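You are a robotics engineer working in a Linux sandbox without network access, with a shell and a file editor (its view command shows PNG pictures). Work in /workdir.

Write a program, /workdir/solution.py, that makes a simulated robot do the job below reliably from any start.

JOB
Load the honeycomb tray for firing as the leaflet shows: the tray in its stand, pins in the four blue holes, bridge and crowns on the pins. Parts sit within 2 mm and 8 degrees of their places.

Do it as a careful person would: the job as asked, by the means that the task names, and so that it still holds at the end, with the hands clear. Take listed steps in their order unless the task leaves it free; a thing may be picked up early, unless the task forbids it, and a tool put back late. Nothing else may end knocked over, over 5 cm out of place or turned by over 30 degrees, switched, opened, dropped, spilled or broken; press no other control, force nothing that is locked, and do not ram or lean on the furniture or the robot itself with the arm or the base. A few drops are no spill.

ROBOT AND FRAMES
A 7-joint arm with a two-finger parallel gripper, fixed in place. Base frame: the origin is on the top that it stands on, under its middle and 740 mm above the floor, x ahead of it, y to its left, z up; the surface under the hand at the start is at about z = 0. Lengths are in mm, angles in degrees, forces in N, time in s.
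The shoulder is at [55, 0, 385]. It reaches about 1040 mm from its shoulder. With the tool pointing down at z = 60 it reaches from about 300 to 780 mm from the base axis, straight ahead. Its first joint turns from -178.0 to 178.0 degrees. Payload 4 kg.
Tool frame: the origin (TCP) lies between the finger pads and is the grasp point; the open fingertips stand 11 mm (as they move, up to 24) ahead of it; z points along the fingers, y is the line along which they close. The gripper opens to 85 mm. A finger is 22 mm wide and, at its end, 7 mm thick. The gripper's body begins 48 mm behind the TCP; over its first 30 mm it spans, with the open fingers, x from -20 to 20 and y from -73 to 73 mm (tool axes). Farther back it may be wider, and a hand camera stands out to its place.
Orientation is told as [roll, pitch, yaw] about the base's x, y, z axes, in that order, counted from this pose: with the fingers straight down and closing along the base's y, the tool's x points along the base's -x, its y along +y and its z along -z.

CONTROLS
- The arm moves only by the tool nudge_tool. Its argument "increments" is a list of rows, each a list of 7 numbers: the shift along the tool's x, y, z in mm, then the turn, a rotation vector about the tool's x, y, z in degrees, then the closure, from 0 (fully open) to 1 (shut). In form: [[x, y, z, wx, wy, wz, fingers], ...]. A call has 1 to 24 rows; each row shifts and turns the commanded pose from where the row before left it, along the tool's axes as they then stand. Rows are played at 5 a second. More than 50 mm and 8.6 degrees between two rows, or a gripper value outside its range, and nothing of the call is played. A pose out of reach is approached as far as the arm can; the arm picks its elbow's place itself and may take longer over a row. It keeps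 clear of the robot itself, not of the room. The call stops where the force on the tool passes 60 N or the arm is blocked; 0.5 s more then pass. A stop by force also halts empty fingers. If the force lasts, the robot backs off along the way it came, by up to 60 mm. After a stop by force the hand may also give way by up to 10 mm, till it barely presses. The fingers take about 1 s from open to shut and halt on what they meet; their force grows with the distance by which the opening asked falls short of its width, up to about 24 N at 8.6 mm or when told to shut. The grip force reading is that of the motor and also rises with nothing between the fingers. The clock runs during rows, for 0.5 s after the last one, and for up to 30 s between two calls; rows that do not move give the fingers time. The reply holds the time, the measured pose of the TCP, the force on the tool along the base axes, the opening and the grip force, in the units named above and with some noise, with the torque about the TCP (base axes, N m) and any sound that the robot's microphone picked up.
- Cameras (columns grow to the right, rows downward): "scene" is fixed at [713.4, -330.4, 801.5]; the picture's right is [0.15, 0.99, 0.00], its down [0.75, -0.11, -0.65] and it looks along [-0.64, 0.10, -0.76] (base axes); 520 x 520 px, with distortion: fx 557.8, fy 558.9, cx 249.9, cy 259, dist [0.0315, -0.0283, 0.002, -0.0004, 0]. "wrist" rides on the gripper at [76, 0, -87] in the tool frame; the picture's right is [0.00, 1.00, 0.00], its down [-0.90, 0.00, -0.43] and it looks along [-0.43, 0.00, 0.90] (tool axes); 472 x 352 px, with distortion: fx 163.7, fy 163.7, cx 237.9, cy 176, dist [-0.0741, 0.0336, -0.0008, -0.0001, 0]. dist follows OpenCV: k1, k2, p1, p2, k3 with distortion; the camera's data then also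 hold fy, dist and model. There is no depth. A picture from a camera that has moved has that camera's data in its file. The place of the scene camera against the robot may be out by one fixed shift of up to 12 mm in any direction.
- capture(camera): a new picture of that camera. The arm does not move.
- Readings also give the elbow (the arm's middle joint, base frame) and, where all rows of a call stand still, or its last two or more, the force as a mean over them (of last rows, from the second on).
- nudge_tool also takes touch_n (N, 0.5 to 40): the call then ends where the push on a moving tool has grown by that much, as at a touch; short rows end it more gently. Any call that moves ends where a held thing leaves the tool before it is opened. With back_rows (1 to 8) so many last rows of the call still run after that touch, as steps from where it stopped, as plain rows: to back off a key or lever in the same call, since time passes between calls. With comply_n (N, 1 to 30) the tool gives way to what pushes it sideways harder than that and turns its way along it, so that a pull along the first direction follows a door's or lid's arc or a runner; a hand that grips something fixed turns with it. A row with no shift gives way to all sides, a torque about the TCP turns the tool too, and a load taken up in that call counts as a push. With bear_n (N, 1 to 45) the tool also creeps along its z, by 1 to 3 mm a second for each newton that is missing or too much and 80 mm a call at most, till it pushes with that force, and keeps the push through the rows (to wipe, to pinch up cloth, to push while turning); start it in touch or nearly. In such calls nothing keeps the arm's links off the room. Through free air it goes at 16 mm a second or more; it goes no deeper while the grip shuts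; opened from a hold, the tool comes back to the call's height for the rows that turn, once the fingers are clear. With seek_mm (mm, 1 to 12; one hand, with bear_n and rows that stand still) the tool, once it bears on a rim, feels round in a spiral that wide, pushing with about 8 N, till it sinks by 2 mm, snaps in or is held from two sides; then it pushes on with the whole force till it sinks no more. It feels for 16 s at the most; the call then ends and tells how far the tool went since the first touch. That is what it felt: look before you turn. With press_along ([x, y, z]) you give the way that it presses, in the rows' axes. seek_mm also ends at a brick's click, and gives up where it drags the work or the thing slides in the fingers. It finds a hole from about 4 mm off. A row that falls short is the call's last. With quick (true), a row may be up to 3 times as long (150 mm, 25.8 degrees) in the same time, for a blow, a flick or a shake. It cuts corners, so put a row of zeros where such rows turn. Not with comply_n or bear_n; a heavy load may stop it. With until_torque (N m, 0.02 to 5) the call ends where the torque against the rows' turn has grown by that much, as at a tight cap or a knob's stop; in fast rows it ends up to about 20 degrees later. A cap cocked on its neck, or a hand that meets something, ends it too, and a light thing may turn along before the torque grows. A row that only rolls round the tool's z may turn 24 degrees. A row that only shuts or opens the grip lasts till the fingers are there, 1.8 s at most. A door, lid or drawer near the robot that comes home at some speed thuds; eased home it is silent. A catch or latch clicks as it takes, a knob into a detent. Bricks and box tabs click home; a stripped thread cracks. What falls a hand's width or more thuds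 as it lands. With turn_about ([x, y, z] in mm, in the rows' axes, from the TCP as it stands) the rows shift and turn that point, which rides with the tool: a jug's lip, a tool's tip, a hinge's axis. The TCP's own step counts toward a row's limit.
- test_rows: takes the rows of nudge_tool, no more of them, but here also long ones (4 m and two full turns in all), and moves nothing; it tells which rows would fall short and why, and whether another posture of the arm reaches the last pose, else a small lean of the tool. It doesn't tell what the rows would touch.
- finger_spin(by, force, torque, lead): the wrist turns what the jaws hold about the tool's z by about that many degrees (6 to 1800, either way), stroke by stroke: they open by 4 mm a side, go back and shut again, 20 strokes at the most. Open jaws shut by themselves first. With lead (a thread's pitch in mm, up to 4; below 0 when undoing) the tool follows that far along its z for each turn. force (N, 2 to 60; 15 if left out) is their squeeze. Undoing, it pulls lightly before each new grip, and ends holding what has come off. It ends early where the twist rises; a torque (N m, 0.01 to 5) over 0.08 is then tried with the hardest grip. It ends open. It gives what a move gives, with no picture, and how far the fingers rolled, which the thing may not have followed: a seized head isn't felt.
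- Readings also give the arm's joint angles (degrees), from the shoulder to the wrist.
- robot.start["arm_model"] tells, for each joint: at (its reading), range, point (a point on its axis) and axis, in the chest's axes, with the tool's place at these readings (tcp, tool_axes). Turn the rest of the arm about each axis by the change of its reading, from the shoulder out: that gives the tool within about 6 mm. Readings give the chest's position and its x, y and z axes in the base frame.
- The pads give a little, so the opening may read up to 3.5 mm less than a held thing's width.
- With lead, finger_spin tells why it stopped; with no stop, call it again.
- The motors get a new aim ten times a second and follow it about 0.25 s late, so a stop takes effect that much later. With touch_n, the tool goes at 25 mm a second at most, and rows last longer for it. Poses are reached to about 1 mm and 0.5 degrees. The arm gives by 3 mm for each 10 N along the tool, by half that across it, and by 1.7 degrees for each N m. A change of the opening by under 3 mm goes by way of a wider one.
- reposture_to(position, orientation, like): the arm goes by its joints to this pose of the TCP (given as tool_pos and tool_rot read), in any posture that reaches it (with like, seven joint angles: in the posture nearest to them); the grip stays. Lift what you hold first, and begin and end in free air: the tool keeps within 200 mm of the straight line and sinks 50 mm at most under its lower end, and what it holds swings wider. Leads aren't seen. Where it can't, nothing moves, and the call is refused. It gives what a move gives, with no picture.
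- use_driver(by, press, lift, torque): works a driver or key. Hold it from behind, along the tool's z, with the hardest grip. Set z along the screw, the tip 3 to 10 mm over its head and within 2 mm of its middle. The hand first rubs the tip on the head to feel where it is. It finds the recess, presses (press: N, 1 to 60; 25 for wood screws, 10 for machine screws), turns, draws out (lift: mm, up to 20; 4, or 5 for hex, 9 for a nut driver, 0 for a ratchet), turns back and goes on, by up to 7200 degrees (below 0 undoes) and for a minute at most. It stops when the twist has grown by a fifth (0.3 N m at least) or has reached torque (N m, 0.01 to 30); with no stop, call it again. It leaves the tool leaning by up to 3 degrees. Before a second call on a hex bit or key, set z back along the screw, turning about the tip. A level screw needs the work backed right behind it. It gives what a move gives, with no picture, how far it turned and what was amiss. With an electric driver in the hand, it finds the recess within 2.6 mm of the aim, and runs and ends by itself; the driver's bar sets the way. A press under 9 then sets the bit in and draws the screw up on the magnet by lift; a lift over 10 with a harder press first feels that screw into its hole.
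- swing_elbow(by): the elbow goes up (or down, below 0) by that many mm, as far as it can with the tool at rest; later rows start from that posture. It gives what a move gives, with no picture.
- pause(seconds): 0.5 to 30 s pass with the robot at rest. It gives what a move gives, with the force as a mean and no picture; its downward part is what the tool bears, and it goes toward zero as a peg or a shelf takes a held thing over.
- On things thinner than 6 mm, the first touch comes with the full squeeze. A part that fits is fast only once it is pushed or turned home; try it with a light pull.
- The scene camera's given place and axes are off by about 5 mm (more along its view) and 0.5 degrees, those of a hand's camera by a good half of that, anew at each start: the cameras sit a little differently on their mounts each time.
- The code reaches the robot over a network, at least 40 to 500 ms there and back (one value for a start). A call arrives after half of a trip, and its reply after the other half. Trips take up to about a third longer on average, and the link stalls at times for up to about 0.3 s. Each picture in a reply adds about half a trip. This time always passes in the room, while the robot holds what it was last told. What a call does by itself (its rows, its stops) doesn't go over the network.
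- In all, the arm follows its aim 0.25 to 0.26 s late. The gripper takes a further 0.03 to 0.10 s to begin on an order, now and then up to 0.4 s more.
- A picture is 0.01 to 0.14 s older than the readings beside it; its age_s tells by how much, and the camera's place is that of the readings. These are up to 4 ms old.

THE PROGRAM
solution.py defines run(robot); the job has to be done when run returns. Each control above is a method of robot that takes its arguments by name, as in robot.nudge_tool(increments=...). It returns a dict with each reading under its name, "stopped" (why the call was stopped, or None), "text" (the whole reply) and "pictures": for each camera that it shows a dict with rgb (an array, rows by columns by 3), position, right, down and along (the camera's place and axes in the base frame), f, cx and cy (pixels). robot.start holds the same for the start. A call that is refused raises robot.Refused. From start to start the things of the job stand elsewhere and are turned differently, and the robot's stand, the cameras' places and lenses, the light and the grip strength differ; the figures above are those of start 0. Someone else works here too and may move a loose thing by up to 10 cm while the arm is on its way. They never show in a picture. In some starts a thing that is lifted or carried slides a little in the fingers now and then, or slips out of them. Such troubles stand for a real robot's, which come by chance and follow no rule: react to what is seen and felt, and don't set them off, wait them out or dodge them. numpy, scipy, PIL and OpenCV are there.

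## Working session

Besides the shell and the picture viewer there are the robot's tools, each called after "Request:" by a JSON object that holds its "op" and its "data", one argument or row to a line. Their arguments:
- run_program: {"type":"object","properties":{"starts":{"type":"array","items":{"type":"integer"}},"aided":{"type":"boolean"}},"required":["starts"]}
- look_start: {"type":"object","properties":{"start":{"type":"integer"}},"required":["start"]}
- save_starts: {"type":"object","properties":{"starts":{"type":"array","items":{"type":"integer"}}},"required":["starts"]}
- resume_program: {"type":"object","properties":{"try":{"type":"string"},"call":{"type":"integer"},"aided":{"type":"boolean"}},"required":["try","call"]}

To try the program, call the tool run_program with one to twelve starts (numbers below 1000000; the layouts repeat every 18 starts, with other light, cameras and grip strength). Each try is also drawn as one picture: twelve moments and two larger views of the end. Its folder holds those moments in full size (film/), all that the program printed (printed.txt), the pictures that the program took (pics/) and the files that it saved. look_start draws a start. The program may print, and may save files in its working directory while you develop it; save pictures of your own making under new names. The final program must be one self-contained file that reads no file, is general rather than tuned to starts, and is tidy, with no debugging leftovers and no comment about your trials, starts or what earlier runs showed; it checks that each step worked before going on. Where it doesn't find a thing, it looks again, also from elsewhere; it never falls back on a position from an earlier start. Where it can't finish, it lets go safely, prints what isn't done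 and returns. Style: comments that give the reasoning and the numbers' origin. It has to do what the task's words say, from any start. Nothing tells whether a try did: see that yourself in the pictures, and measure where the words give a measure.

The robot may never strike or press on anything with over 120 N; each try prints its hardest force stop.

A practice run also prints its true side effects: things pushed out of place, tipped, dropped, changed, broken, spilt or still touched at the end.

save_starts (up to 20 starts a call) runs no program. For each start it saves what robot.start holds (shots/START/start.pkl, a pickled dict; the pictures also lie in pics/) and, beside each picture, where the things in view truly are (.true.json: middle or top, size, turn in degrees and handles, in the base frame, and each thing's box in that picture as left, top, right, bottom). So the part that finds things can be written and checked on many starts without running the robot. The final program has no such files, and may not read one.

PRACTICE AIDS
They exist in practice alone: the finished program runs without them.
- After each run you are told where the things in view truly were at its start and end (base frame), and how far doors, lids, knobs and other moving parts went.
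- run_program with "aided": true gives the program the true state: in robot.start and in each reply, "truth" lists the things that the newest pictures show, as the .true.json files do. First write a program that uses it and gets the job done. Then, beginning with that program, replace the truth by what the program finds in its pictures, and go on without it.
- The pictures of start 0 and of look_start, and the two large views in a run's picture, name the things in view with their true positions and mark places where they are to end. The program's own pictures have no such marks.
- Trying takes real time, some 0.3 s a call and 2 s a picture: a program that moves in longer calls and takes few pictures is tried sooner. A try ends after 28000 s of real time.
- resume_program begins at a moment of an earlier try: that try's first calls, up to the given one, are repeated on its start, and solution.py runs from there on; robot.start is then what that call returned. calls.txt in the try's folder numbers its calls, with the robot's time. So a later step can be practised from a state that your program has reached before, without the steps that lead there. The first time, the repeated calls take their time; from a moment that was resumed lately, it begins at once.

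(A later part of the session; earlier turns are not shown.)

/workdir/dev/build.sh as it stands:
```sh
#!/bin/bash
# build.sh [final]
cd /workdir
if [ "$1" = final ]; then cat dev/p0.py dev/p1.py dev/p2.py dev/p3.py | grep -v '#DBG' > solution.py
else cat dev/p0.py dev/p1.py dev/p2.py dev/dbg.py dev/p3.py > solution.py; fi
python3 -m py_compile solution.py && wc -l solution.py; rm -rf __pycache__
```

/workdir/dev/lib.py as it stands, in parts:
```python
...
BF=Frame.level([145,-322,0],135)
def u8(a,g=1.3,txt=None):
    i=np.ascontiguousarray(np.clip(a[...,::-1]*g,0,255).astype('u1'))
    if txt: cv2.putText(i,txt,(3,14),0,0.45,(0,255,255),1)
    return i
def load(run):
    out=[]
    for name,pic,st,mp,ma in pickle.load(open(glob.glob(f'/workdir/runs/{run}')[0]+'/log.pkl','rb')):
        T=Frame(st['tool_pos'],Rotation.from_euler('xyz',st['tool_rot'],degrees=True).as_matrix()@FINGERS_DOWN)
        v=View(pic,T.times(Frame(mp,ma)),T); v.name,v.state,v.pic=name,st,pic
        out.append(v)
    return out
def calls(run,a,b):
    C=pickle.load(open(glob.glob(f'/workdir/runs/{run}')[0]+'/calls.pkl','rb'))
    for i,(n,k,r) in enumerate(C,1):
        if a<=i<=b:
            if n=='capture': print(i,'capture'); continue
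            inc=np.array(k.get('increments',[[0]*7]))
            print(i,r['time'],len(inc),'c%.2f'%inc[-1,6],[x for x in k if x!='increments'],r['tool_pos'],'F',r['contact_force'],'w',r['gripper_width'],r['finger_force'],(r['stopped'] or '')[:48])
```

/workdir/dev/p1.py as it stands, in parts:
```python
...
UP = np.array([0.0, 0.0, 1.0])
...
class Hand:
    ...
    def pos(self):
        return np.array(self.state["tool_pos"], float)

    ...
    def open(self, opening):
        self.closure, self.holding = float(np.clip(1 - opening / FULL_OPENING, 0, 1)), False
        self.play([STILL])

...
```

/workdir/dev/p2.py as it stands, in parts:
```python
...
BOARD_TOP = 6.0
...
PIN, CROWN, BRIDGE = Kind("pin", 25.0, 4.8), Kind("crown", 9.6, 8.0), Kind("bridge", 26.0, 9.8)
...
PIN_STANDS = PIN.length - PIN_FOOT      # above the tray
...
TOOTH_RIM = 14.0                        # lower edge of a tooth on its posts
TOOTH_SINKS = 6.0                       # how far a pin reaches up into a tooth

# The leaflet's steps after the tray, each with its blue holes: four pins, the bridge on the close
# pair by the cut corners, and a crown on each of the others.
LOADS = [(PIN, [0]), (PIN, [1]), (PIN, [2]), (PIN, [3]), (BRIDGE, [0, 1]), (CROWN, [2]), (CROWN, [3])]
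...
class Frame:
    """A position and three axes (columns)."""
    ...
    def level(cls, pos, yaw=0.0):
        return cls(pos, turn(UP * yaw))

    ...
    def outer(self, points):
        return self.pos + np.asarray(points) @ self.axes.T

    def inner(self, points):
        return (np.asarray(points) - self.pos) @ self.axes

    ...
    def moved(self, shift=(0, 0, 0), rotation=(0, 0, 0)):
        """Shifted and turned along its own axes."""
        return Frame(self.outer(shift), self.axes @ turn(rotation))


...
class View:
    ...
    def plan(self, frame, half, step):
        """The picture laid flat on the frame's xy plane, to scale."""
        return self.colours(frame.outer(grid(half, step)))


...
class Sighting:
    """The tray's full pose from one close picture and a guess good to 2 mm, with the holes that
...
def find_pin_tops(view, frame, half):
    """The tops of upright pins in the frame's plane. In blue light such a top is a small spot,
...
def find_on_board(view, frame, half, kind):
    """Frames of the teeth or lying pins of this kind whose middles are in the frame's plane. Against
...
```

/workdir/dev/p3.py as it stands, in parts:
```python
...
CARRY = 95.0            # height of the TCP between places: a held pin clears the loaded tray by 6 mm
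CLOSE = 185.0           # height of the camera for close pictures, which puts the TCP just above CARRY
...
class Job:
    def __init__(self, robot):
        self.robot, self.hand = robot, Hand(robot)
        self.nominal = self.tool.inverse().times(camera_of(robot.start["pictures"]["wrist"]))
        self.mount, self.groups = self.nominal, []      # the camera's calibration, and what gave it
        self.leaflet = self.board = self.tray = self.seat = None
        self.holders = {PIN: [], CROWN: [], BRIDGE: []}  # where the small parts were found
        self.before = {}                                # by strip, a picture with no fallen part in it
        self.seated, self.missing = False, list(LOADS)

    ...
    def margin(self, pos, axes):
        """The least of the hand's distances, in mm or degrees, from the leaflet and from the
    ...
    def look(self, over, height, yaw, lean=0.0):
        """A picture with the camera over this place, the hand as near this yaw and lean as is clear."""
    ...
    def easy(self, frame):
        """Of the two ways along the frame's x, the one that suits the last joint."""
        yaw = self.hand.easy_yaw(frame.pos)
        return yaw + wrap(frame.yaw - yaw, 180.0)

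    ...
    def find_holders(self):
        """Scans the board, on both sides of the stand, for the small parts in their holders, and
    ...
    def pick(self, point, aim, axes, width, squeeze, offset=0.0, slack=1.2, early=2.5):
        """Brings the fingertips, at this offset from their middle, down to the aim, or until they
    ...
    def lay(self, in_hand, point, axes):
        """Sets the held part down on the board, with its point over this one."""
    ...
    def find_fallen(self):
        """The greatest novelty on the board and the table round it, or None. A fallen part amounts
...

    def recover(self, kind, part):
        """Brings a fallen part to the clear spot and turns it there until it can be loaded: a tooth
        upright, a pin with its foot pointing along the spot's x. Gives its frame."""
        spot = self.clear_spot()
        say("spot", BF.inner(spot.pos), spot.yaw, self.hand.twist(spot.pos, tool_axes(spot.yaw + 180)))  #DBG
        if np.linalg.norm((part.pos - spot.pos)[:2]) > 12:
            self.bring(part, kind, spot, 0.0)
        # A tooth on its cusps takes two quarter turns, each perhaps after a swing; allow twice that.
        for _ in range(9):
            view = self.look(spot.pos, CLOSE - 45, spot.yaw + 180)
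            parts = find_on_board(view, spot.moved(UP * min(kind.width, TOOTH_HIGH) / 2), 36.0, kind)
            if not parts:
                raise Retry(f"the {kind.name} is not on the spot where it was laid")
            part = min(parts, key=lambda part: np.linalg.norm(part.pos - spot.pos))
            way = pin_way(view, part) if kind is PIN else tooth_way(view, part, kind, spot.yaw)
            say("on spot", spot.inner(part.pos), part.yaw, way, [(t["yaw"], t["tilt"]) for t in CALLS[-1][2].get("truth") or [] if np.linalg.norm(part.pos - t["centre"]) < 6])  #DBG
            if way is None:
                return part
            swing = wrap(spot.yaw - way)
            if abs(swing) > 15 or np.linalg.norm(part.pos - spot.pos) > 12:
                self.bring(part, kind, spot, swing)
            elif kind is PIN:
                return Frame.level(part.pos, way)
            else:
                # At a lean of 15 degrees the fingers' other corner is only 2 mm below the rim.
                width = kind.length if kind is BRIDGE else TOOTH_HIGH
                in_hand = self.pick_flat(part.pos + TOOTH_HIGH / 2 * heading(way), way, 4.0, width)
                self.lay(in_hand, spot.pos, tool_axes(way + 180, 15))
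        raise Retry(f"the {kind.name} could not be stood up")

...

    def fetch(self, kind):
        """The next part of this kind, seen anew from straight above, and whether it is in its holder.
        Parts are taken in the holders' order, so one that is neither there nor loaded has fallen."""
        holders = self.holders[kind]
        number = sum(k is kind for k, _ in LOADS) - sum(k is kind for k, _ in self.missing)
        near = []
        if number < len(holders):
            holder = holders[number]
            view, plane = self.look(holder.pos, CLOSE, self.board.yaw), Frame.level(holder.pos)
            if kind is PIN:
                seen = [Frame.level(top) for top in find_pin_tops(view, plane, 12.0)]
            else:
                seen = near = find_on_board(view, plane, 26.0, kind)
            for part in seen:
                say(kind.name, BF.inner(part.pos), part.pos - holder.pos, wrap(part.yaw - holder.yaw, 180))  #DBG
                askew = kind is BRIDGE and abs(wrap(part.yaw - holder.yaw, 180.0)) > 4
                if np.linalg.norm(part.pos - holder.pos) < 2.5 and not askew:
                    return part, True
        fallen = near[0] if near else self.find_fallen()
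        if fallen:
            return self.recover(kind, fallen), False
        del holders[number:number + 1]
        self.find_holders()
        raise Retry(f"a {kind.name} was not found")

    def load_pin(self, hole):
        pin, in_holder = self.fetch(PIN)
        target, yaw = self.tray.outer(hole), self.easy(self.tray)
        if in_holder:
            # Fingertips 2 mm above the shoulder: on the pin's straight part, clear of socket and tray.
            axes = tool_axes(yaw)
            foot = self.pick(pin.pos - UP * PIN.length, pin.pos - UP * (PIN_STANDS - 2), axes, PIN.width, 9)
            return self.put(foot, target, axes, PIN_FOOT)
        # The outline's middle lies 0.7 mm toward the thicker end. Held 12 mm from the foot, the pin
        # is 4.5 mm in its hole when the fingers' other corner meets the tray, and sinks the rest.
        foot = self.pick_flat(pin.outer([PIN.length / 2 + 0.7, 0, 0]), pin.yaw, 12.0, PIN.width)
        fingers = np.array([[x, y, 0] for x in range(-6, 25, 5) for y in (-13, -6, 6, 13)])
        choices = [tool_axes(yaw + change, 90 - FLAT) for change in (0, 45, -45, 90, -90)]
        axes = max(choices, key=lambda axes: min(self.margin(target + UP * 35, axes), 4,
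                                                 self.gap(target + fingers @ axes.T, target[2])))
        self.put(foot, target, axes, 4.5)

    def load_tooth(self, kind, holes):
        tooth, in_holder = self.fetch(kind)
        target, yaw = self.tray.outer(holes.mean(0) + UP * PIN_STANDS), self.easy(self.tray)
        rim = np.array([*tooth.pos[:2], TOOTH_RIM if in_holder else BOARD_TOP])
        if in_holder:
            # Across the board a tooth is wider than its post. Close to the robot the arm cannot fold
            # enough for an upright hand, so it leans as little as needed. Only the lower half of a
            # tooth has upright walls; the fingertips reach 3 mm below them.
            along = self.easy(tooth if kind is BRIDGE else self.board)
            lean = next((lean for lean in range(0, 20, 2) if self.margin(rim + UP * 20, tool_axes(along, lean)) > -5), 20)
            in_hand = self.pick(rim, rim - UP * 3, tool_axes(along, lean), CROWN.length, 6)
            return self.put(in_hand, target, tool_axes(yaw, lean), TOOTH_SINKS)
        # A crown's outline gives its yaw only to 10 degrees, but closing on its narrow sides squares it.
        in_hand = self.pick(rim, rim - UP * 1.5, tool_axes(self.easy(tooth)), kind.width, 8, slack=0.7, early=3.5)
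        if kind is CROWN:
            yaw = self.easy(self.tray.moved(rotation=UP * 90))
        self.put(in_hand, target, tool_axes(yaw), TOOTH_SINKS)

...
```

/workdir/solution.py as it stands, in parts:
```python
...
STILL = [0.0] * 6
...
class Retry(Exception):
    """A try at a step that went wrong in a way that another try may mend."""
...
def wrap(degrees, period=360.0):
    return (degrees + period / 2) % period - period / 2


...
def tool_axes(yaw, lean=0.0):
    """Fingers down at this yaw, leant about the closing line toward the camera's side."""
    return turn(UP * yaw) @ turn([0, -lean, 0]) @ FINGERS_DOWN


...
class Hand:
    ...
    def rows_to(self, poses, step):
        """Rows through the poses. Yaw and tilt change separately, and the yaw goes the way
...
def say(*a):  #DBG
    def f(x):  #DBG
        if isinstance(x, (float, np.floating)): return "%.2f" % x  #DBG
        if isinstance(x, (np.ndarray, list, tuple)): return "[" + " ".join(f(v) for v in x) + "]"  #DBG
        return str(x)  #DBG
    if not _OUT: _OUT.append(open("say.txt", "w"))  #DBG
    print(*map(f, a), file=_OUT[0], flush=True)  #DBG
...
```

View /workdir/runs/019_start44/film.png

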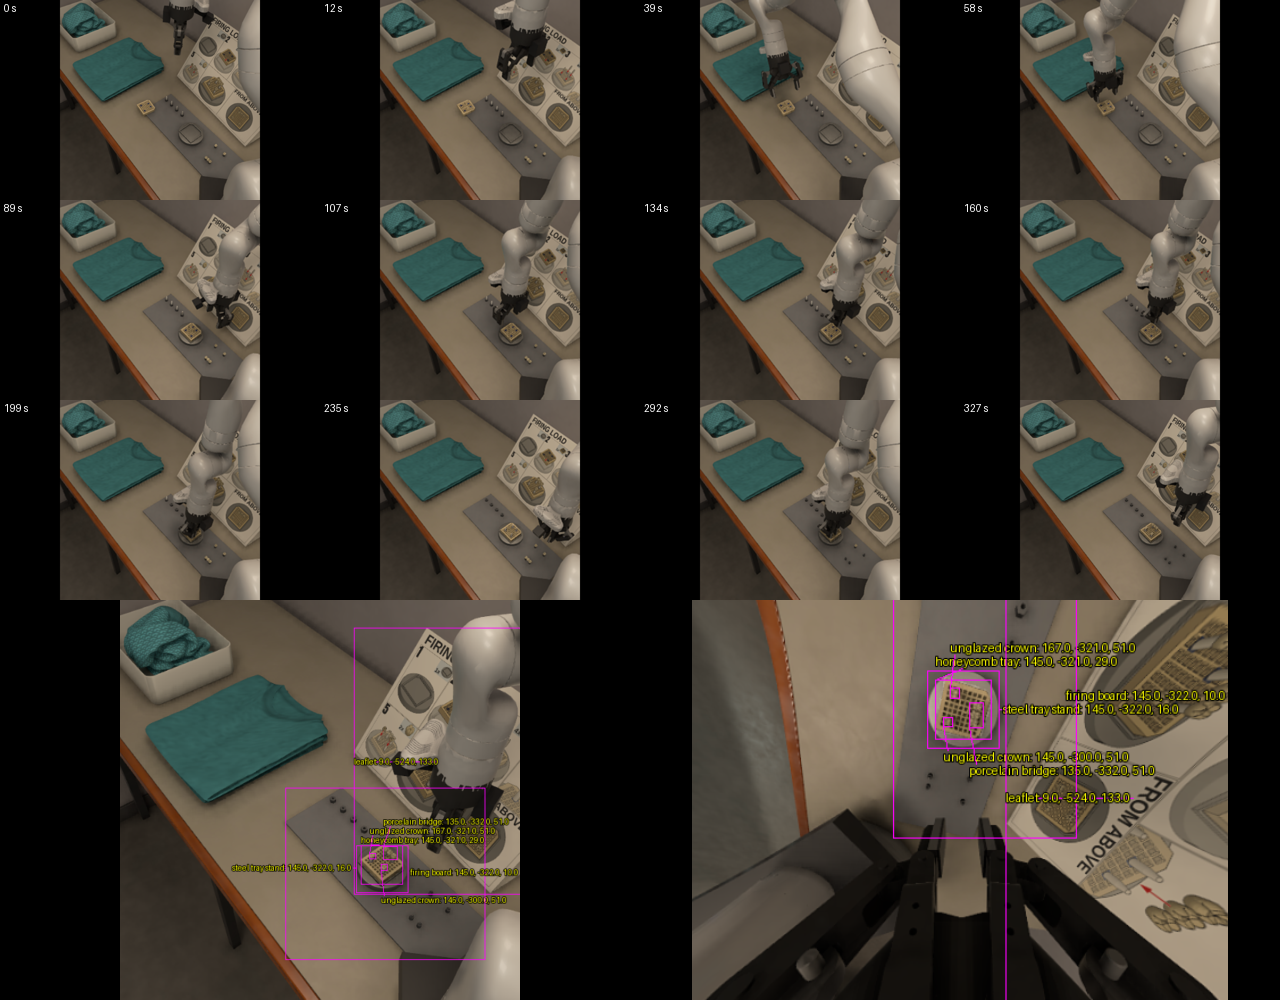

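```bash
cd /workdir; cat > dev/t_trace.py <<'EOF'
exec(open('/workdir/dev/lib.py').read())
run,a,b,what=sys.argv[1],int(sys.argv[2]),int(sys.argv[3]),sys.argv[4]
C=pickle.load(open(glob.glob(f'/workdir/runs/{run}')[0]+'/calls.pkl','rb'))
for i,(n,k,r) in enumerate(C,1):
    if a<=i<=b:
        tr=[(np.round(BF.inner(t['centre']),1).tolist(),t['yaw'],t['tilt']) for t in r.get('truth') or [] if what in t['name']]
        if n=='capture': print(i,'capture',tr); continue
        inc=np.array(k.get('increments',[[0]*7]))
        print(i,r['time'],len(inc),'c%.2f'%inc[-1,6],[x[:4] for x in k if x!='increments'],np.round(BF.inner(r['tool_pos']),1),r['tool_rot'],'F',r['contact_force'],'w',r['gripper_width'],r['finger_force'],(r['stopped'] or '')[:20],tr)
EOF
python3 dev/t_trace.py 019_start44 170 202 crown
```

```text
170 278.9 1 c0.96 [] [129.4  35.1  34.8] [0.2, -2.3, 135.6] F [0.1, 0.7, 0.7] w 9.2 17.1  [([89.8, 34.6, 19.0], 135.0, 0), ([130.1, 35.4, 19.0], 135.0, 5)]
171 280.3 4 c0.96 ['comp', 'touc'] [129.1  35.4  46.5] [0.2, -2.3, 135.6] F [0.0, -0.4, 0.4] w 9.2 17.4  [([89.8, 34.6, 19.0], 135.0, 0), ([130.1, 35.4, 30.0], 135.0, 5)]
172 282.0 5 c0.96 ['comp'] [128.4  35.5  94.6] [0.3, -2.3, 135.6] F [0.0, -1.4, 0.2] w 9.2 16.5  [([89.8, 34.6, 19.0], 135.0, 0), ([130.1, 35.4, 79.0], 135.0, 5)]
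173 283.9 6 c0.96 [] [ 13.8 -16.5  95.3] [-0.2, -2.1, 135.0] F [-0.1, -0.5, -0.5] w 9.2 17.3  [([89.8, 34.6, 19.0], 135.0, 0), ([14.8, -16.3, 79.0], 134.0, 5)]
174 286.0 7 c0.96 ['comp', 'touc'] [ 13.4 -16.2  76.1] [-0.3, -2.1, 135.0] F [0.6, 0.5, 0.6] w 9.2 17.1  [([89.8, 34.6, 19.0], 135.0, 0), ([14.8, -16.3, 60.0], 134.0, 5)]
175 287.0 2 c0.96 ['comp'] [ 14.1 -15.2  76.5] [-0.3, -1.3, 134.5] F [-1.3, 0.0, -0.5] w 9.2 17.0  [([89.8, 34.6, 19.0], 135.0, 0), ([15.6, -15.6, 60.0], 134.0, 5)]
176 288.1 2 c0.96 ['comp'] [ 14.  -15.3  76.6] [-0.9, -2.1, 135.0] F [0.0, -0.3, -0.5] w 9.2 17.2  [([89.8, 34.6, 19.0], 135.0, 0), ([14.8, -16.3, 60.0], 134.0, 6)]
177 290.8 9 c0.96 ['comp', 'touc'] [ 14.1 -15.5  66.8] [-0.9, -2.1, 135.0] F [-0.8, 0.6, 1.6] w 9.2 17.1 stopped in row 9: th [([89.8, 34.6, 19.0], 135.0, 0), ([15.6, -15.6, 51.0], 134.0, 6)]
178 291.9 1 c0.81 [] [ 14.1 -15.5  66.7] [-0.9, -2.1, 135.0] F [-0.5, 1.3, -0.2] w 16.7 0.0  [([89.8, 34.6, 19.0], 135.0, 0), ([15.6, -15.6, 51.0], 134.0, 0)]
179 293.2 3 c0.81 ['comp'] [ 14.1 -15.5  94.6] [-0.9, -2.1, 135.0] F [-0.1, -0.4, 0.4] w 16.7 0.1  [([89.8, 34.6, 19.0], 135.0, 0), ([15.6, -15.6, 51.0], 134.0, 0)]
180 294.7 4 c0.81 [] [ 76.4  20.5 101.9] [-0.1, 0.1, 150.6] F [0.0, -0.3, -0.2] w 16.7 0.0  [([89.8, 34.6, 19.0], 135.0, 0), ([15.6, -15.6, 51.0], 134.0, 0)]
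181 capture [([89.8, 34.6, 19.0], 135.0, 0), ([15.6, -15.6, 51.0], 134.0, 0)]
182 296.7 5 c0.81 [] [159.9  73.8  94.3] [0.0, -0.1, 165.3] F [-0.8, 1.0, -0.4] w 16.7 0.0  [([89.8, 34.6, 19.0], 135.0, 0), ([15.6, -15.6, 51.0], 134.0, 0)]
183 capture [([89.8, 34.6, 19.0], 135.0, 0), ([15.6, -15.6, 51.0], 134.0, 0)]
184 298.4 1 c0.79 [] [159.8  73.8  94.5] [0.0, -0.2, 165.3] F [-0.1, 0.3, -0.1] w 17.2 0.0  [([89.8, 34.6, 19.0], 135.0, 0), ([15.6, -15.6, 51.0], 134.0, 0)]
185 300.2 5 c0.79 [] [89.4 34.8 95.6] [0.0, 0.1, 135.5] F [0.3, -0.9, 0.5] w 17.2 0.1  [([89.8, 34.6, 19.0], 135.0, 0), ([15.6, -15.6, 51.0], 134.0, 0)]
186 302.3 7 c0.79 ['comp', 'touc'] [89.4 35.5 61.3] [0.0, 0.1, 135.6] F [0.3, -0.5, -0.7] w 17.2 0.0  [([89.8, 34.6, 19.0], 135.0, 0), ([15.6, -15.6, 51.0], 134.0, 0)]
187 303.4 2 c0.79 ['comp'] [90.3 34.7 61.1] [-0.4, 0.4, 135.6] F [1.3, -0.1, 0.4] w 17.2 0.0  [([89.8, 34.6, 19.0], 135.0, 0), ([15.6, -15.6, 51.0], 134.0, 0)]
188 306.9 14 c0.79 ['comp', 'touc'] [89.6 34.2 34.9] [-0.4, 0.4, 135.6] F [-0.5, 0.3, 0.3] w 17.2 0.0  [([89.8, 34.6, 19.0], 135.0, 0), ([15.6, -15.6, 51.0], 134.0, 0)]
189 307.9 1 c0.96 [] [89.6 34.4 35.1] [-0.3, 0.4, 135.6] F [0.2, 0.5, 0.4] w 9.4 17.2  [([89.8, 34.6, 19.0], 135.0, 0), ([15.6, -15.6, 51.0], 134.0, 0)]
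190 309.4 4 c0.96 ['comp', 'touc'] [90.3 33.9 46.6] [-0.3, 0.4, 135.6] F [-1.2, -0.7, -0.4] w 9.4 17.0  [([90.5, 33.9, 30.0], 135.0, 1), ([15.6, -15.6, 51.0], 134.0, 0)]
191 311.1 5 c0.96 ['comp'] [90.1 34.1 94.5] [-0.3, 0.4, 135.6] F [0.3, 0.5, 0.1] w 9.4 17.8  [([90.5, 33.9, 78.0], 135.0, 0), ([15.6, -15.6, 51.0], 134.0, 0)]
192 312.8 5 c0.96 [] [-16.1 -14.8  95.5] [-0.1, 0.1, 134.9] F [-0.7, 0.5, 0.2] w 9.6 17.5  [([-16.3, -14.8, 80.0], 121.0, 8), ([15.6, -15.6, 51.0], 134.0, 0)]
193 313.8 2 c0.96 ['comp'] [-15.1 -15.1  95.7] [-0.8, 0.1, 134.9] F [0.1, 0.8, 0.7] w 9.6 17.0  [([-14.8, -16.3, 80.0], 121.0, 9), ([15.6, -15.6, 51.0], 134.0, 0)]
194 315.9 7 c0.96 ['comp', 'touc'] [-15.4 -15.3  76.9] [-0.9, 0.0, 134.9] F [-0.1, -0.4, 0.3] w 9.6 17.3  [([-14.8, -16.3, 61.0], 121.0, 9), ([15.6, -15.6, 51.0], 134.0, 0)]
195 317.0 2 c0.96 ['comp'] [-15.1 -16.1  76.9] [-0.2, 0.9, 134.9] F [0.2, 0.3, -0.4] w 9.6 16.9  [([-14.8, -16.3, 61.0], 121.0, 9), ([15.6, -15.6, 51.0], 134.0, 0)]
196 319.4 9 c0.96 ['comp', 'touc'] [-15.3 -15.7  66.7] [-0.2, 0.9, 134.9] F [0.1, 0.5, 2.9] w 9.6 17.4  [([-14.8, -16.3, 51.0], 121.0, 8), ([15.6, -15.6, 51.0], 134.0, 0)]
197 320.5 1 c0.80 [] [-14.4 -16.5  65.3] [-0.2, 0.9, 134.9] F [0.0, 0.4, 0.5] w 16.2 0.0  [([-14.8, -16.3, 51.0], 121.0, 0), ([15.6, -15.6, 51.0], 134.0, 0)]
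198 321.8 3 c0.80 ['comp'] [-15.4 -15.8  95.5] [-0.1, 1.0, 134.9] F [-1.0, 0.5, 0.1] w 16.2 0.1  [([-14.8, -16.3, 51.0], 121.0, 0), ([15.6, -15.6, 51.0], 134.0, 0)]
199 323.5 5 c0.80 [] [ 76.2  19.4 101.8] [-0.2, -0.2, 150.5] F [-0.6, -0.3, 0.1] w 16.2 0.0  [([-14.8, -16.3, 51.0], 121.0, 0), ([15.6, -15.6, 51.0], 134.0, 0)]
200 capture [([-14.8, -16.3, 51.0], 121.0, 0), ([15.6, -15.6, 51.0], 134.0, 0)]
201 324.9 1 c0.72 [] [ 76.4  19.  101.5] [-0.2, -0.3, 150.5] F [0.3, 0.0, -0.2] w 24.4 0.1  [([-14.8, -16.3, 51.0], 121.0, 0), ([15.6, -15.6, 51.0], 134.0, 0)]
202 327.2 8 c0.72 ['comp'] [ 77.1  19.5 189.6] [0.0, -0.3, 150.5] F [0.6, -0.8, -0.5] w 24.4 0.0  [([-14.8, -16.3, 51.0], 121.0, 0), ([15.6, -15.6, 51.0], 134.0, 0)]
```

```bash
cd /workdir; grep -h -A4 '^crown' runs/015_*/say.txt | grep -v "^--" | awk '{printf "%s | ", $0} /^(down|seek)/{print ""}' | cut -c1-260 | head -40; diff <(sed -n '/def load_tooth/,/^    def /p' dev_bak1/p3.py) /dev/null | head -60
```

```text
1,21d0
<     def load_tooth(self, holes):
<         known, tooth = self.next_tooth(len(holes) == 2)
<         say("tooth", BF.inner(tooth.frame.pos), tooth.frame.yaw, tooth.length, tooth.width)  #DBG
<         # Pins lean a little in their holes, so aim at their tops as they are seen.
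<         rim = np.array([*tooth.frame.pos[:2], TOOTH_RIM])
<         target = self.tray.outer(holes.mean(0) + UP * PIN_STANDS)
<         # Close to the robot the arm cannot fold enough for an upright hand; lean it as little as needed.
<         yaw = self.easy(tooth.frame if tooth.is_bridge else self.board)
<         lean = next((lean for lean in range(0, 20, 2)
<                      if self.margin(rim + UP * 20, tool_axes(yaw, lean)) > -5), 20)
<         # Only the lower half of a tooth has upright walls; the fingertips reach 3.5 mm below them.
<         in_hand = self.pick(rim, TOOTH_RIM - 3, tool_axes(yaw, lean), TOOTH_WIDTH, 6)
<         self.put(in_hand, target, tool_axes(self.easy(self.tray), lean), TOOTH_SINKS)
<         self.teeth.remove(known)
<         view = self.view_tray()
<         if not all(covered(view, self.tray, hole) for hole in holes):
<             raise Retry("the tooth does not cover its pins")
< 
<     # ------------------------------------------------------------ the whole
< 
<     def let_go(self):
```

```bash
cd /workdir; python3 dev/t_trace.py 019_start46 30 52 "honeycomb" | cut -c1-220; cat dev/x_gauge.py; grep -v "mount\|pocket\|board\|leaflet" runs/018_start42/say.txt | tail -50
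```

```text
30 61.5 16 c0.20 ['comp', 'touc'] [ -80.9 -173.9   36.6] [0.0, 0.2, -101.9] F [0.4, -0.2, 0.0] w 68.4 0.1  [([-81.3, -173.2, 7.0], -12.0, 0)]
31 64.4 11 c0.20 ['comp', 'touc'] [ -81.  -173.7   21.3] [0.1, 0.2, -101.9] F [-0.3, -0.2, -0.2] w 68.4 0.1  [([-81.3, -173.2, 7.0], -12.0, 0)]
32 capture [([-81.3, -173.2, 7.0], -12.0, 0)]
33 66.5 1 c0.53 [] [ -81.  -173.8   21.5] [0.0, 0.2, -102.0] F [0.5, -0.8, 1.0] w 56.0 30.7  [([-81.3, -173.2, 7.0], -12.0, 0)]
34 68.0 4 c0.53 ['comp', 'touc'] [ -81.5 -173.9   33.2] [0.1, 0.2, -102.0] F [0.4, -0.1, -1.1] w 56.0 30.7  [([-81.3, -173.2, 18.0], -12.0, 0)]
35 69.3 3 c0.53 ['comp'] [ -80.9 -173.    66.3] [0.1, 0.2, -102.0] F [-0.4, 0.2, -0.5] w 56.0 30.5  [([-81.3, -173.2, 51.0], -12.0, 0)]
36 74.9 24 c0.53 [] [-17.3 -35.4  65. ] [0.3, -0.2, 88.1] F [0.4, 0.5, 0.0] w 56.0 30.6  [([-17.0, -35.4, 50.0], 178.0, 0)]
37 77.0 7 c0.53 [] [-0.6 -0.5 65.3] [0.6, 0.2, 45.0] F [-0.5, 0.2, -0.8] w 56.0 30.7  [([-0.7, -0.7, 50.0], 135.0, 1)]
38 capture [([-0.7, -0.7, 50.0], 135.0, 1)]
39 79.3 4 c0.53 ['comp', 'touc'] [-1.3 -0.1 51. ] [0.6, 0.2, 45.1] F [0.0, -0.4, -0.1] w 56.0 30.6  [([-1.4, -0.0, 36.0], 135.0, 1)]
40 80.4 2 c0.53 ['comp'] [ 0.1  0.1 50.6] [0.1, 0.1, 45.1] F [-0.6, -0.7, 0.3] w 56.0 30.5  [([0.0, 0.0, 36.0], 135.0, 0)]
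41 82.1 8 c0.53 ['comp', 'touc'] [ 0.1 -0.3 46.3] [0.1, 0.1, 45.1] F [-0.1, 0.9, 0.6] w 56.0 30.7 stopped in row 5: th [([0.0, 0.0, 31.0], 135.0, 0)]
42 83.2 1 c0.20 [] [ 0.1 -0.3 46.2] [0.1, 0.1, 45.1] F [0.2, 0.3, -0.8] w 68.8 0.1  [([3.5, -0.7, 31.0], 135.0, 5)]
43 85.0 5 c0.20 ['comp'] [ 0.3 -0.3 95.6] [0.0, 0.1, 45.1] F [0.2, -0.1, 0.1] w 68.8 0.0  [([3.5, -0.7, 31.0], 135.0, 5)]
44 87.5 9 c0.20 [] [ 32.2 -21.8 114.5] [0.0, 0.0, 104.9] F [0.1, 1.6, -0.7] w 68.8 0.1  [([3.5, -0.7, 31.0], 135.0, 5)]
45 capture [([3.5, -0.7, 31.0], 135.0, 5)]
46 92.3 15 c0.20 [] [30.8 71.4 94.7] [0.0, -0.1, -155.2] F [-0.3, -0.6, 0.4] w 68.8 0.0  [([3.5, -0.7, 31.0], 135.0, 5)]
47 capture [([3.5, -0.7, 31.0], 135.0, 5)]
48 99.2 24 c0.20 [] [-38.1 -44.3  94.3] [-0.2, 0.0, 27.0] F [0.3, 0.8, 0.3] w 68.8 0.1  [([3.5, -0.7, 31.0], 135.0, 5)]
49 100.7 4 c0.20 [] [-47.5 -59.5  95.5] [-0.1, 0.1, 4.8] F [0.2, 0.1, 0.4] w 68.8 0.1  [([3.5, -0.7, 31.0], 135.0, 5)]
50 capture [([3.5, -0.7, 31.0], 135.0, 5)]
51 105.5 15 c0.20 [] [  0.8  -1.5 110.1] [-0.1, -25.1, 105.1] F [0.3, -0.1, 0.8] w 68.8 0.0  [([3.5, -0.7, 31.0], 135.0, 5)]
52 capture [([3.5, -0.7, 31.0], 135.0, 5)]


# practice experiment: the crown's width against its yaw, and the flat pick
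RNG = np.random.default_rng()
def truth_near(name, point):
    T = [t for t in CALLS[-1][2].get("truth") or [] if name in t["name"]]
    return min(T, key=lambda t: np.linalg.norm((np.array(t["centre"]) - point)[:2]), default=None)

def run(robot):
    robot = Spy(robot)
    job = Job(robot); hand = job.hand
    def close(yaw=0):
        v = job.look(spot.pos, 152, spot.yaw + 180 + yaw); return v
    def tell(name):
        t = truth_near(name, spot.pos); say("THING", name, spot.inner(t["centre"]), t["yaw"], t["tilt"], hand.state["joint angles"]); return t
    try:
        job.keep_trying(job.find_board); job.keep_trying(job.load_tray)
        spot = job.clear_spot(); say("spot", BF.inner(spot.pos), spot.yaw)
        known, tooth = job.next_tooth(False)
        rim = np.array([*tooth.frame.pos[:2], TOOTH_RIM])
        in_hand = job.pick(rim, rim - UP * 3, tool_axes(job.board.yaw), TOOTH_WIDTH, 6)
        job.lay(in_hand, spot.pos, tool_axes(job.board.yaw + RNG.uniform(-90, 0)))
        for off in (0, 10, -20, 30, -40, 50, -65, 80, 90, 100):
            v = close(); t = tell("crown")
            c = find_teeth(v, Frame.level(spot.pos + UP * 4.5), 22.0)[0].frame.pos
            yaw = job.easy(Frame.level(c, t["yaw"] + 90 + off))
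            axes = tool_axes(yaw); aim = np.array([*c[:2], 7.0]); goal = aim - axes @ fingertip(9)
            hand.open(17); job.travel(np.array([*goal[:2], 60]), axes); hand.settle(fingertip(9), aim, axes, 0.7); hand.lower(goal[2], 3)
            w = []
            for ask in (6, 0, 17, 0, 17):
                hand.open(ask); w.append(hand.width)
            hand.rise(60); job.view(); t2 = truth_near("crown", spot.pos)
            say("GAUGE off", off, "widths", w[0], w[1], w[3], "turned", t2["yaw"] - t["yaw"], "off after", wrap(yaw - t2["yaw"] - 90, 180))
        # tip the crown over with the flat hand's reverse, then stand it up again
        v = close(); c = find_teeth(v, Frame.level(spot.pos + UP * 4.5), 22.0)[0].frame.pos
        for n in range(4):
            t = tell("crown")
            c = find_teeth(v, Frame.level(spot.pos + UP * 4.5), 22.0)[0].frame.pos
            in_hand = job.pick_flat(c + 4.5 * heading(spot.yaw), spot.yaw, 4.0, 9.0); say("joints", hand.state["joint angles"], hand.state["elbow"])
            job.lay(in_hand, spot.pos, tool_axes(spot.yaw + 180, 15))
            v = close()
        tell("crown")
        job.bring(Frame.level(find_teeth(v, Frame.level(spot.pos + UP * 4.5), 22.0)[0].frame.pos), (9, 9), Frame.level(job.board.outer([80, -55, 0])), 0)
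        top = job.next_pin()
        foot = job.pick(top - UP * PIN_LENGTH, top - UP * 20, tool_axes(job.board.yaw, 15), PIN_WIDTH, 9, early=6)
        job.lay(foot + [0, 0, 0], spot.outer([12, 0, 2.4]), tool_axes(spot.yaw + 180, -60))
        v = close(); t = tell("pin")
    except Exception as e:
        import traceback; say(traceback.format_exc()); print("EXC", repr(e))
    finally:
        pickle.dump(LOG, open("log.pkl", "wb")); pickle.dump(CALLS, open("calls.pkl", "wb"))
GAUGE off 50 widths 10.80 10.80 10.90 turned -4.00 off after 54.00
THING crown [4.47 -1.32 5.00] 113.00 0 [-37.30 48.60 23.00 114.10 -42.60 25.70 -42.30]
GAUGE off -65 widths 9.60 9.60 9.70 turned 12.00 off after -77.00
THING crown [3.77 -0.61 5.00] 125.00 0 [-37.20 49.10 23.30 113.60 -42.70 26.00 -42.50]
GAUGE off 80 widths 9.70 9.70 9.70 turned 0.00 off after 80.00
THING crown [3.06 -1.32 5.00] 125.00 0 [-37.00 48.70 23.40 114.00 -42.90 25.90 -42.30]
GAUGE off 90 widths 9.40 9.40 9.70 turned -3.00 off after -87.00
THING crown [3.06 -1.32 5.00] 122.00 0 [-37.00 49.10 23.30 113.90 -43.20 26.00 -42.20]
GAUGE off 100 widths 9.50 9.50 9.60 turned 0.00 off after -80.00
THING crown [3.77 -0.61 5.00] 122.00 0 [-37.40 48.80 23.10 113.90 -43.30 25.90 -41.50]
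   elbow [19.30 100.80 69.00 101.50 -25.60 45.70 -96.40] [454.80 126.10 301.80]
  ! 211  out of reach, approached as far as the arm can: row 1
   elbow [-15.40 73.00 10.50 100.40 58.40 64.90 -168.40] [448.40 -112.20 507.00]
   floor at [247.86 -388.96 5.91] [0.40 -0.30 0.60]
gripped 7.80 34.50 [-6.70 -0.31 26.27] 3.11 [0.00 0.00 -0.50]
joints [-14.10 73.00 12.40 100.30 56.70 63.50 -166.50] [450.40 -104.10 506.10]
   elbow [-99.30 56.50 -40.10 100.90 29.50 41.40 -87.00] [-3.50 -345.00 620.20]
  ! 223  out of reach, approached as far as the arm can: row 1
   elbow [-76.20 48.10 -2.30 101.90 -18.30 38.90 -45.40] [127.60 -306.20 661.20]
   laid [-0.24 -1.57 2.68] [-0.40 0.80 0.50]
THING crown [4.47 0.09 5.00] 136.00 116 [-46.70 47.20 9.30 113.30 -19.40 21.00 -63.90]
   elbow [15.30 93.20 60.30 101.60 -9.00 41.90 -110.70] [468.10 102.40 355.70]
  ! 233  out of reach, approached as far as the arm can: row 1
   elbow [-17.60 72.40 7.60 100.40 60.70 66.90 -169.70] [438.30 -127.10 514.00]
gripped 8.20 34.70 [-5.33 -0.64 26.17] 1.71 [0.20 1.70 3.40]
joints [-16.00 72.60 9.70 100.20 58.90 65.50 -168.40] [447.30 -116.70 507.80]
   elbow [-99.80 57.10 -41.30 101.00 31.00 42.00 -88.20] [-7.20 -345.40 618.50]
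  ! 243  out of reach, approached as far as the arm can: row 1
   elbow [-81.20 48.80 -10.40 101.90 -8.80 37.50 -53.60] [104.80 -311.60 664.20]
   laid [-0.40 1.09 2.12] [-0.40 0.10 0.20]
THING crown [-1.89 -0.61 4.00] 138.00 177 [-50.60 47.00 4.10 113.60 -9.50 19.50 -72.60]
   elbow [13.80 90.00 55.60 100.60 -0.20 42.90 -118.70] [472.40 92.80 380.00]
  ! 253  out of reach, approached as far as the arm can: row 1
   elbow [-14.40 72.80 11.00 99.60 57.00 65.00 -167.00] [447.80 -104.60 506.60]
gripped 8.30 35.40 [-5.29 0.82 26.63] 1.61 [1.50 -1.10 2.20]
joints [-12.80 73.50 13.00 99.50 55.20 63.90 -165.40] [453.60 -94.70 503.00]
   laid [-0.02 -0.52 1.99] [0.70 -0.30 0.50]
THING crown [0.94 2.22 4.00] 135.00 82 [-65.20 49.20 -17.60 112.80 35.70 23.20 -115.10]
gripped 8.00 34.70 [-5.42 -0.68 26.00] 2.01 [-0.30 1.80 4.80]
joints [-4.80 75.10 26.30 100.60 44.30 53.20 -156.70] [464.50 -40.60 491.10]
   laid [-0.15 -1.22 2.57] [-0.70 -0.90 0.30]
THING crown [-0.48 0.80 5.00] 129.00 0 [-61.70 48.10 -12.10 112.30 23.70 22.30 -103.80]
bring [-121.90 -29.67 6.00] 90 8 8 2.80
   floor at [251.87 -387.32 6.47] [-0.60 0.00 0.90]
gripped 10.80 24.50 [8.28 -0.36 25.49] 8.38 [0.10 -0.80 0.40]
   laid [-0.50 -1.43 0.19] [-0.20 0.10 0.80]
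   floor at [181.85 -408.57 14.22] [0.70 -0.10 1.00]
gripped 4.70 32.20 [0.93 -0.06 33.12] 4.06 [0.60 0.60 2.10]
   laid [1.03 -0.10 3.24] [0.10 1.60 0.90]
THING pin [0.94 -0.61 2.00] 135.00 90 [-63.30 48.50 -14.70 112.60 30.00 22.70 -110.00]
```

```bash
cd /workdir; grep -h GAUGE runs/018_*/say.txt; python3 - <<'EOF'
exec(open('/workdir/dev/lib.py').read())
V=load('019_start44'); print([ (i,v.name) for i,v in enumerate(V)])
print([t for t in V[-1].state['truth'] if 'crown' in t['name']])
ims=[]
for r in ['019_start44','019_start45','019_start46']:
    V=load(r); v=V[-1]
    s=Sighting(v,Frame.level([145,-321.7,35],135)); tray=Frame.level([*s.tray.pos[:2],35],s.tray.yaw)
    ims.append(u8(v.plan(tray.moved(UP*19),30.,0.15),1.5,r))
cv2.imwrite('/workdir/pics/crowns_end.png',np.hstack(ims))
EOF
```

```text
GAUGE off 0 widths 7.90 7.90 8.00 turned 2.00 off after -2.00
GAUGE off 10 widths 7.90 7.90 8.00 turned 16.00 off after -6.00
GAUGE off -20 widths 8.00 8.00 8.00 turned -13.00 off after -7.00
GAUGE off 30 widths 8.10 8.10 8.10 turned 35.00 off after -5.00
GAUGE off -40 widths 10.60 10.60 9.50 turned -16.00 off after -24.00
GAUGE off 50 widths 10.80 10.80 10.90 turned -4.00 off after 54.00
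GAUGE off -65 widths 9.60 9.60 9.70 turned 12.00 off after -77.00
GAUGE off 80 widths 9.70 9.70 9.70 turned 0.00 off after 80.00
GAUGE off 90 widths 9.40 9.40 9.70 turned -3.00 off after -87.00
GAUGE off 100 widths 9.50 9.50 9.60 turned 0.00 off after -80.00
GAUGE off 0 widths 8.10 8.10 8.00 turned 0.00 off after 0.00
GAUGE off 10 widths 7.70 7.70 8.20 turned 4.00 off after 6.00
GAUGE off -20 widths 8.10 8.10 7.90 turned -23.00 off after 3.00
GAUGE off 30 widths 8.10 8.10 7.90 turned 35.00 off after -5.00
GAUGE off -40 widths 10.40 10.40 10.00 turned -11.00 off after -29.00
GAUGE off 50 widths 10.70 10.70 10.80 turned -5.00 off after 55.00
GAUGE off -65 widths 9.90 9.90 9.60 turned 9.00 off after -74.00
GAUGE off 80 widths 9.80 9.80 9.60 turned 0.00 off after 80.00
GAUGE off 90 widths 9.60 9.60 9.40 turned -2.00 off after -88.00
GAUGE off 100 widths 9.40 9.40 9.70 turned 1.00 off after -81.00
[(0, 'far_views'), (1, 'find_board'), (2, 'find_tray'), (3, 'study_tray'), (4, 'study_tray'), (5, 'study_tray'), (6, 'study_tray'), (7, 'find_seat'), (8, 'find_seat'), (9, 'find_holders'), (10, 'find_holders'), (11, 'find_holders'), (12, 'move_tray'), (13, 'move_tray'), (14, 'move_tray'), (15, 'study_tray'), (16, 'study_tray'), (17, 'study_tray'), (18, 'study_tray'), (19, 'look_at_strip'), (20, 'look_at_strip'), (21, 'look_at_strip'), (22, 'look_at_strip'), (23, 'look_at_strip'), (24, 'fetch'), (25, 'look_at_strip'), (26, 'fetch'), (27, 'look_at_strip'), (28, 'fetch'), (29, 'look_at_strip'), (30, 'fetch'), (31, 'look_at_strip'), (32, 'fetch'), (33, 'look_at_strip'), (34, 'fetch'), (35, 'look_at_strip'), (36, 'fetch'), (37, 'look_at_strip')]
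[{'name': 'unglazed crown', 'centre': [167.0, -321.0, 51.0], 'size': [8.0, 10.0, 9.0], 'yaw': 121.0, 'tilt': 0, 'foot_top_z': [46.0, 55.0]}, {'name': 'unglazed crown', 'centre': [145.0, -300.0, 51.0], 'size': [8.0, 10.0, 9.0], 'yaw': 134.0, 'tilt': 0, 'foot_top_z': [46.0, 55.0]}]
```

View /workdir/pics/crowns_end.png

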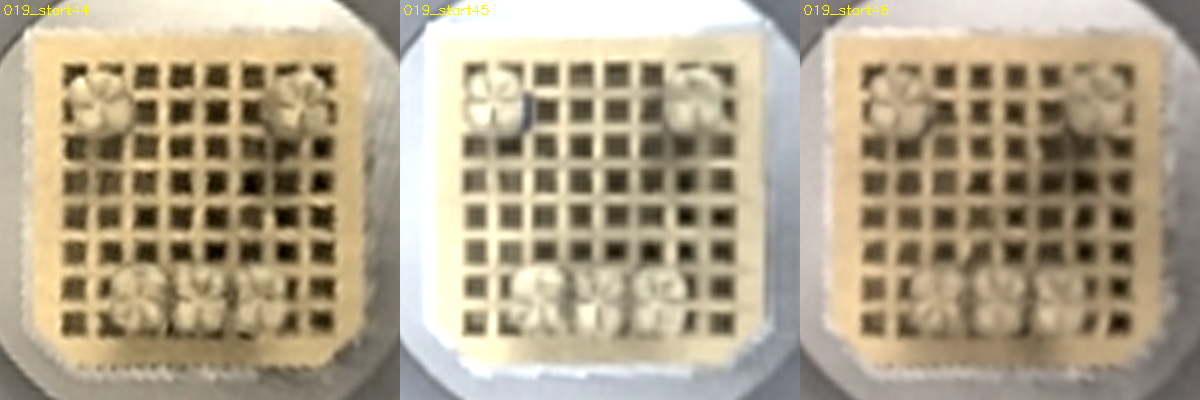

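```bash
cd /workdir; rm -rf dev_bak3; cp -r dev dev_bak3; python3 - <<'EOF'
import re
p=open('dev/p2.py').read()
p=p.replace('''TOOTH_SINKS = 6.0                       # how far a pin reaches up into a tooth
''','''TOOTH_SINKS = 6.0                       # how far a pin reaches up into a tooth
CROWN_FLATS = 13.0                      # a crown's ends are blunt points, with flats at this angle
''')
open('dev/p2.py','w').write(p)
p=open('dev/p3.py').read()
old=p[p.index('    def load_tooth(self'):p.index('    # ------------------------------------------------------------ the whole')]
new='''    def load_tooth(self, kind, holes):
        """Across the row a tooth is wider than its post, so it is gripped that way; a crown on its
        flats, for on its points it can swivel. Only the lower half of a tooth has upright walls:
        the fingertips go 3 mm below them, or down to the board."""
        tooth, in_holder = self.fetch(kind)
        rim = np.array([*tooth.pos[:2], TOOTH_RIM if in_holder else BOARD_TOP])
        skew = CROWN_FLATS if kind is CROWN else 0.0
        yaw = self.easy(tooth) - skew
        # Close to the robot the arm cannot fold enough for an upright hand, so it leans as little as needed.
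        lean = next((lean for lean in range(0, 20, 2) if self.margin(rim + UP * 20, tool_axes(yaw, lean)) > -5), 20)
        in_hand = self.pick(rim, rim - UP * 3, tool_axes(yaw, lean), CROWN.length, 6, early=2.5 if in_holder else 5.0)
        target = self.tray.outer(holes.mean(0) + UP * PIN_STANDS)
        self.put(in_hand, target, tool_axes(self.easy(self.tray) - skew, lean), TOOTH_SINKS)

'''
p=p.replace(old,new)
old=p[p.index('    def fetch(self'):p.index('    def load_pin(self')]
new='''    def fetch(self, kind):
        """The next part of this kind, seen anew from straight above, and whether it is in its holder.
        Parts are taken in the holders' order, so one that is neither there nor loaded has fallen.
        A tooth that has been handled may have turned on its post, and counts as fallen too."""
        holders = self.holders[kind]
        number = sum(k is kind for k, _ in LOADS) - sum(k is kind for k, _ in self.missing)
        teeth = []
        if number < len(holders):
            holder = holders[number]
            view, plane = self.look(holder.pos, CLOSE, self.board.yaw), Frame.level(holder.pos)
            if kind is PIN:
                seen = [Frame.level(top) for top in find_pin_tops(view, plane, 12.0)]
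            else:
                seen = teeth = find_on_board(view, plane, 26.0, kind)
            for part in seen:
                say(kind.name, BF.inner(part.pos), part.pos - holder.pos, wrap(part.yaw - holder.yaw, 180))  #DBG
                if np.linalg.norm(part.pos - holder.pos) < 2.5 and (kind is PIN or holder not in self.handled):
                    self.handled.append(holder)
                    return part if kind is BRIDGE else Frame.level(part.pos, self.board.yaw), True
        fallen = teeth[0] if teeth else self.find_fallen()
        if fallen:
            return self.recover(kind, fallen), False
        del holders[number:number + 1]
        self.find_holders()
        raise Retry(f"a {kind.name} was not found")

'''
p=p.replace(old,new)
p=p.replace('''        self.before = {} ''','''        self.handled = []                               # those of them that the fingers have been at
        self.before = {} ''')
p=p.replace('''            if way is None:
                return part
''','''            if way is None:
                return self.square(part) if kind is CROWN else part
''')
p=p.replace('''    def recover(self, kind, part):''','''    def square(self, crown):
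        """A crown's outline gives its yaw only to 20 degrees, but closing on its narrow sides turns
        it to within 7 of square. Gives its frame then, x along the row that it is to stand in."""
        rim, axes = np.array([*crown.pos[:2], BOARD_TOP]), tool_axes(self.easy(crown))
        self.lay(self.pick(rim, rim - UP * 1.5, axes, CROWN.width, 8, slack=0.7, early=3.5), rim, axes)
        return crown.moved(rotation=UP * 90)

    def recover(self, kind, part):''')
open('dev/p3.py','w').write(p)
EOF
cat > dev/x_force.py <<'EOF'


# practice experiment: let go of parts on the way, to exercise the recovery
RNG = np.random.default_rng()
DROPS = {"pin": __PIN__, "crown": __CROWN__, "bridge": __BRIDGE__, "tray": __TRAY__}
_put, _carry, _lp, _lt = Job.put, Job.carry_tray, Job.load_pin, Job.load_tooth
NOW = [None]
def let_fall(self, goal, axes):
    hand = self.hand
    rows = hand.rows_to([(goal, axes)], 30.0)[:19]
    k = RNG.integers(0, len(rows) + 1)
    opened = float(1 - (hand.width + 3.5) / 85)
    inc = [[float(v) for v in r] + [hand.closure if i < k else opened] for i, r in enumerate([STILL] + rows[:k + 2] + [STILL] * 3)]
    hand.state = self.robot.nudge_tool(increments=inc[:24])
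    hand.closure, hand.holding = opened, False
    say("FORCED DROP", NOW[0], k, len(rows))
    for t in hand.state.get("truth") or []:
        if NOW[0] in t["name"] and "stand" not in t["name"]: say("      is", BF.inner(t["centre"]), t["yaw"], t["tilt"])
    raise Retry("dropped")
def put(self, in_hand, target, axes, depth):
    if DROPS[NOW[0]] > 0:
        DROPS[NOW[0]] -= 1
        let_fall(self, np.array([*(target - axes @ in_hand)[:2], CARRY]), axes)
    return _put(self, in_hand, target, axes, depth)
def carry(self, goal):
    if DROPS["tray"] > 0:
        DROPS["tray"] -= 1; NOW[0] = "tray"
        let_fall(self, goal.pos, goal.axes)
    return _carry(self, goal)
SEEN = set()
def lp(self, hole):
    NOW[0] = "pin"
    if tuple(hole) not in SEEN: DROPS["pin"] = int(RNG.random() < __PIN__)
    SEEN.add(tuple(hole)); return _lp(self, hole)
def lt(self, kind, holes):
    NOW[0] = kind.name
    if (kind.name, holes.tobytes()) not in SEEN: DROPS[kind.name] = int(RNG.random() < (__CROWN__ if kind is CROWN else __BRIDGE__))
    SEEN.add((kind.name, holes.tobytes())); return _lt(self, kind, holes)
Job.put, Job.carry_tray, Job.load_pin, Job.load_tooth = put, carry, lp, lt
EOF
cat > dev/force.sh <<'EOF'
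#!/bin/bash
# force.sh pin crown bridge tray
cd /workdir; bash dev/build.sh
sed "s/__PIN__/$1/g;s/__CROWN__/$2/g;s/__BRIDGE__/$3/g;s/__TRAY__/$4/g" dev/x_force.py >> solution.py
EOF
bash dev/force.sh 0.6 0 0 0
```

```text
1337 solution.py
```

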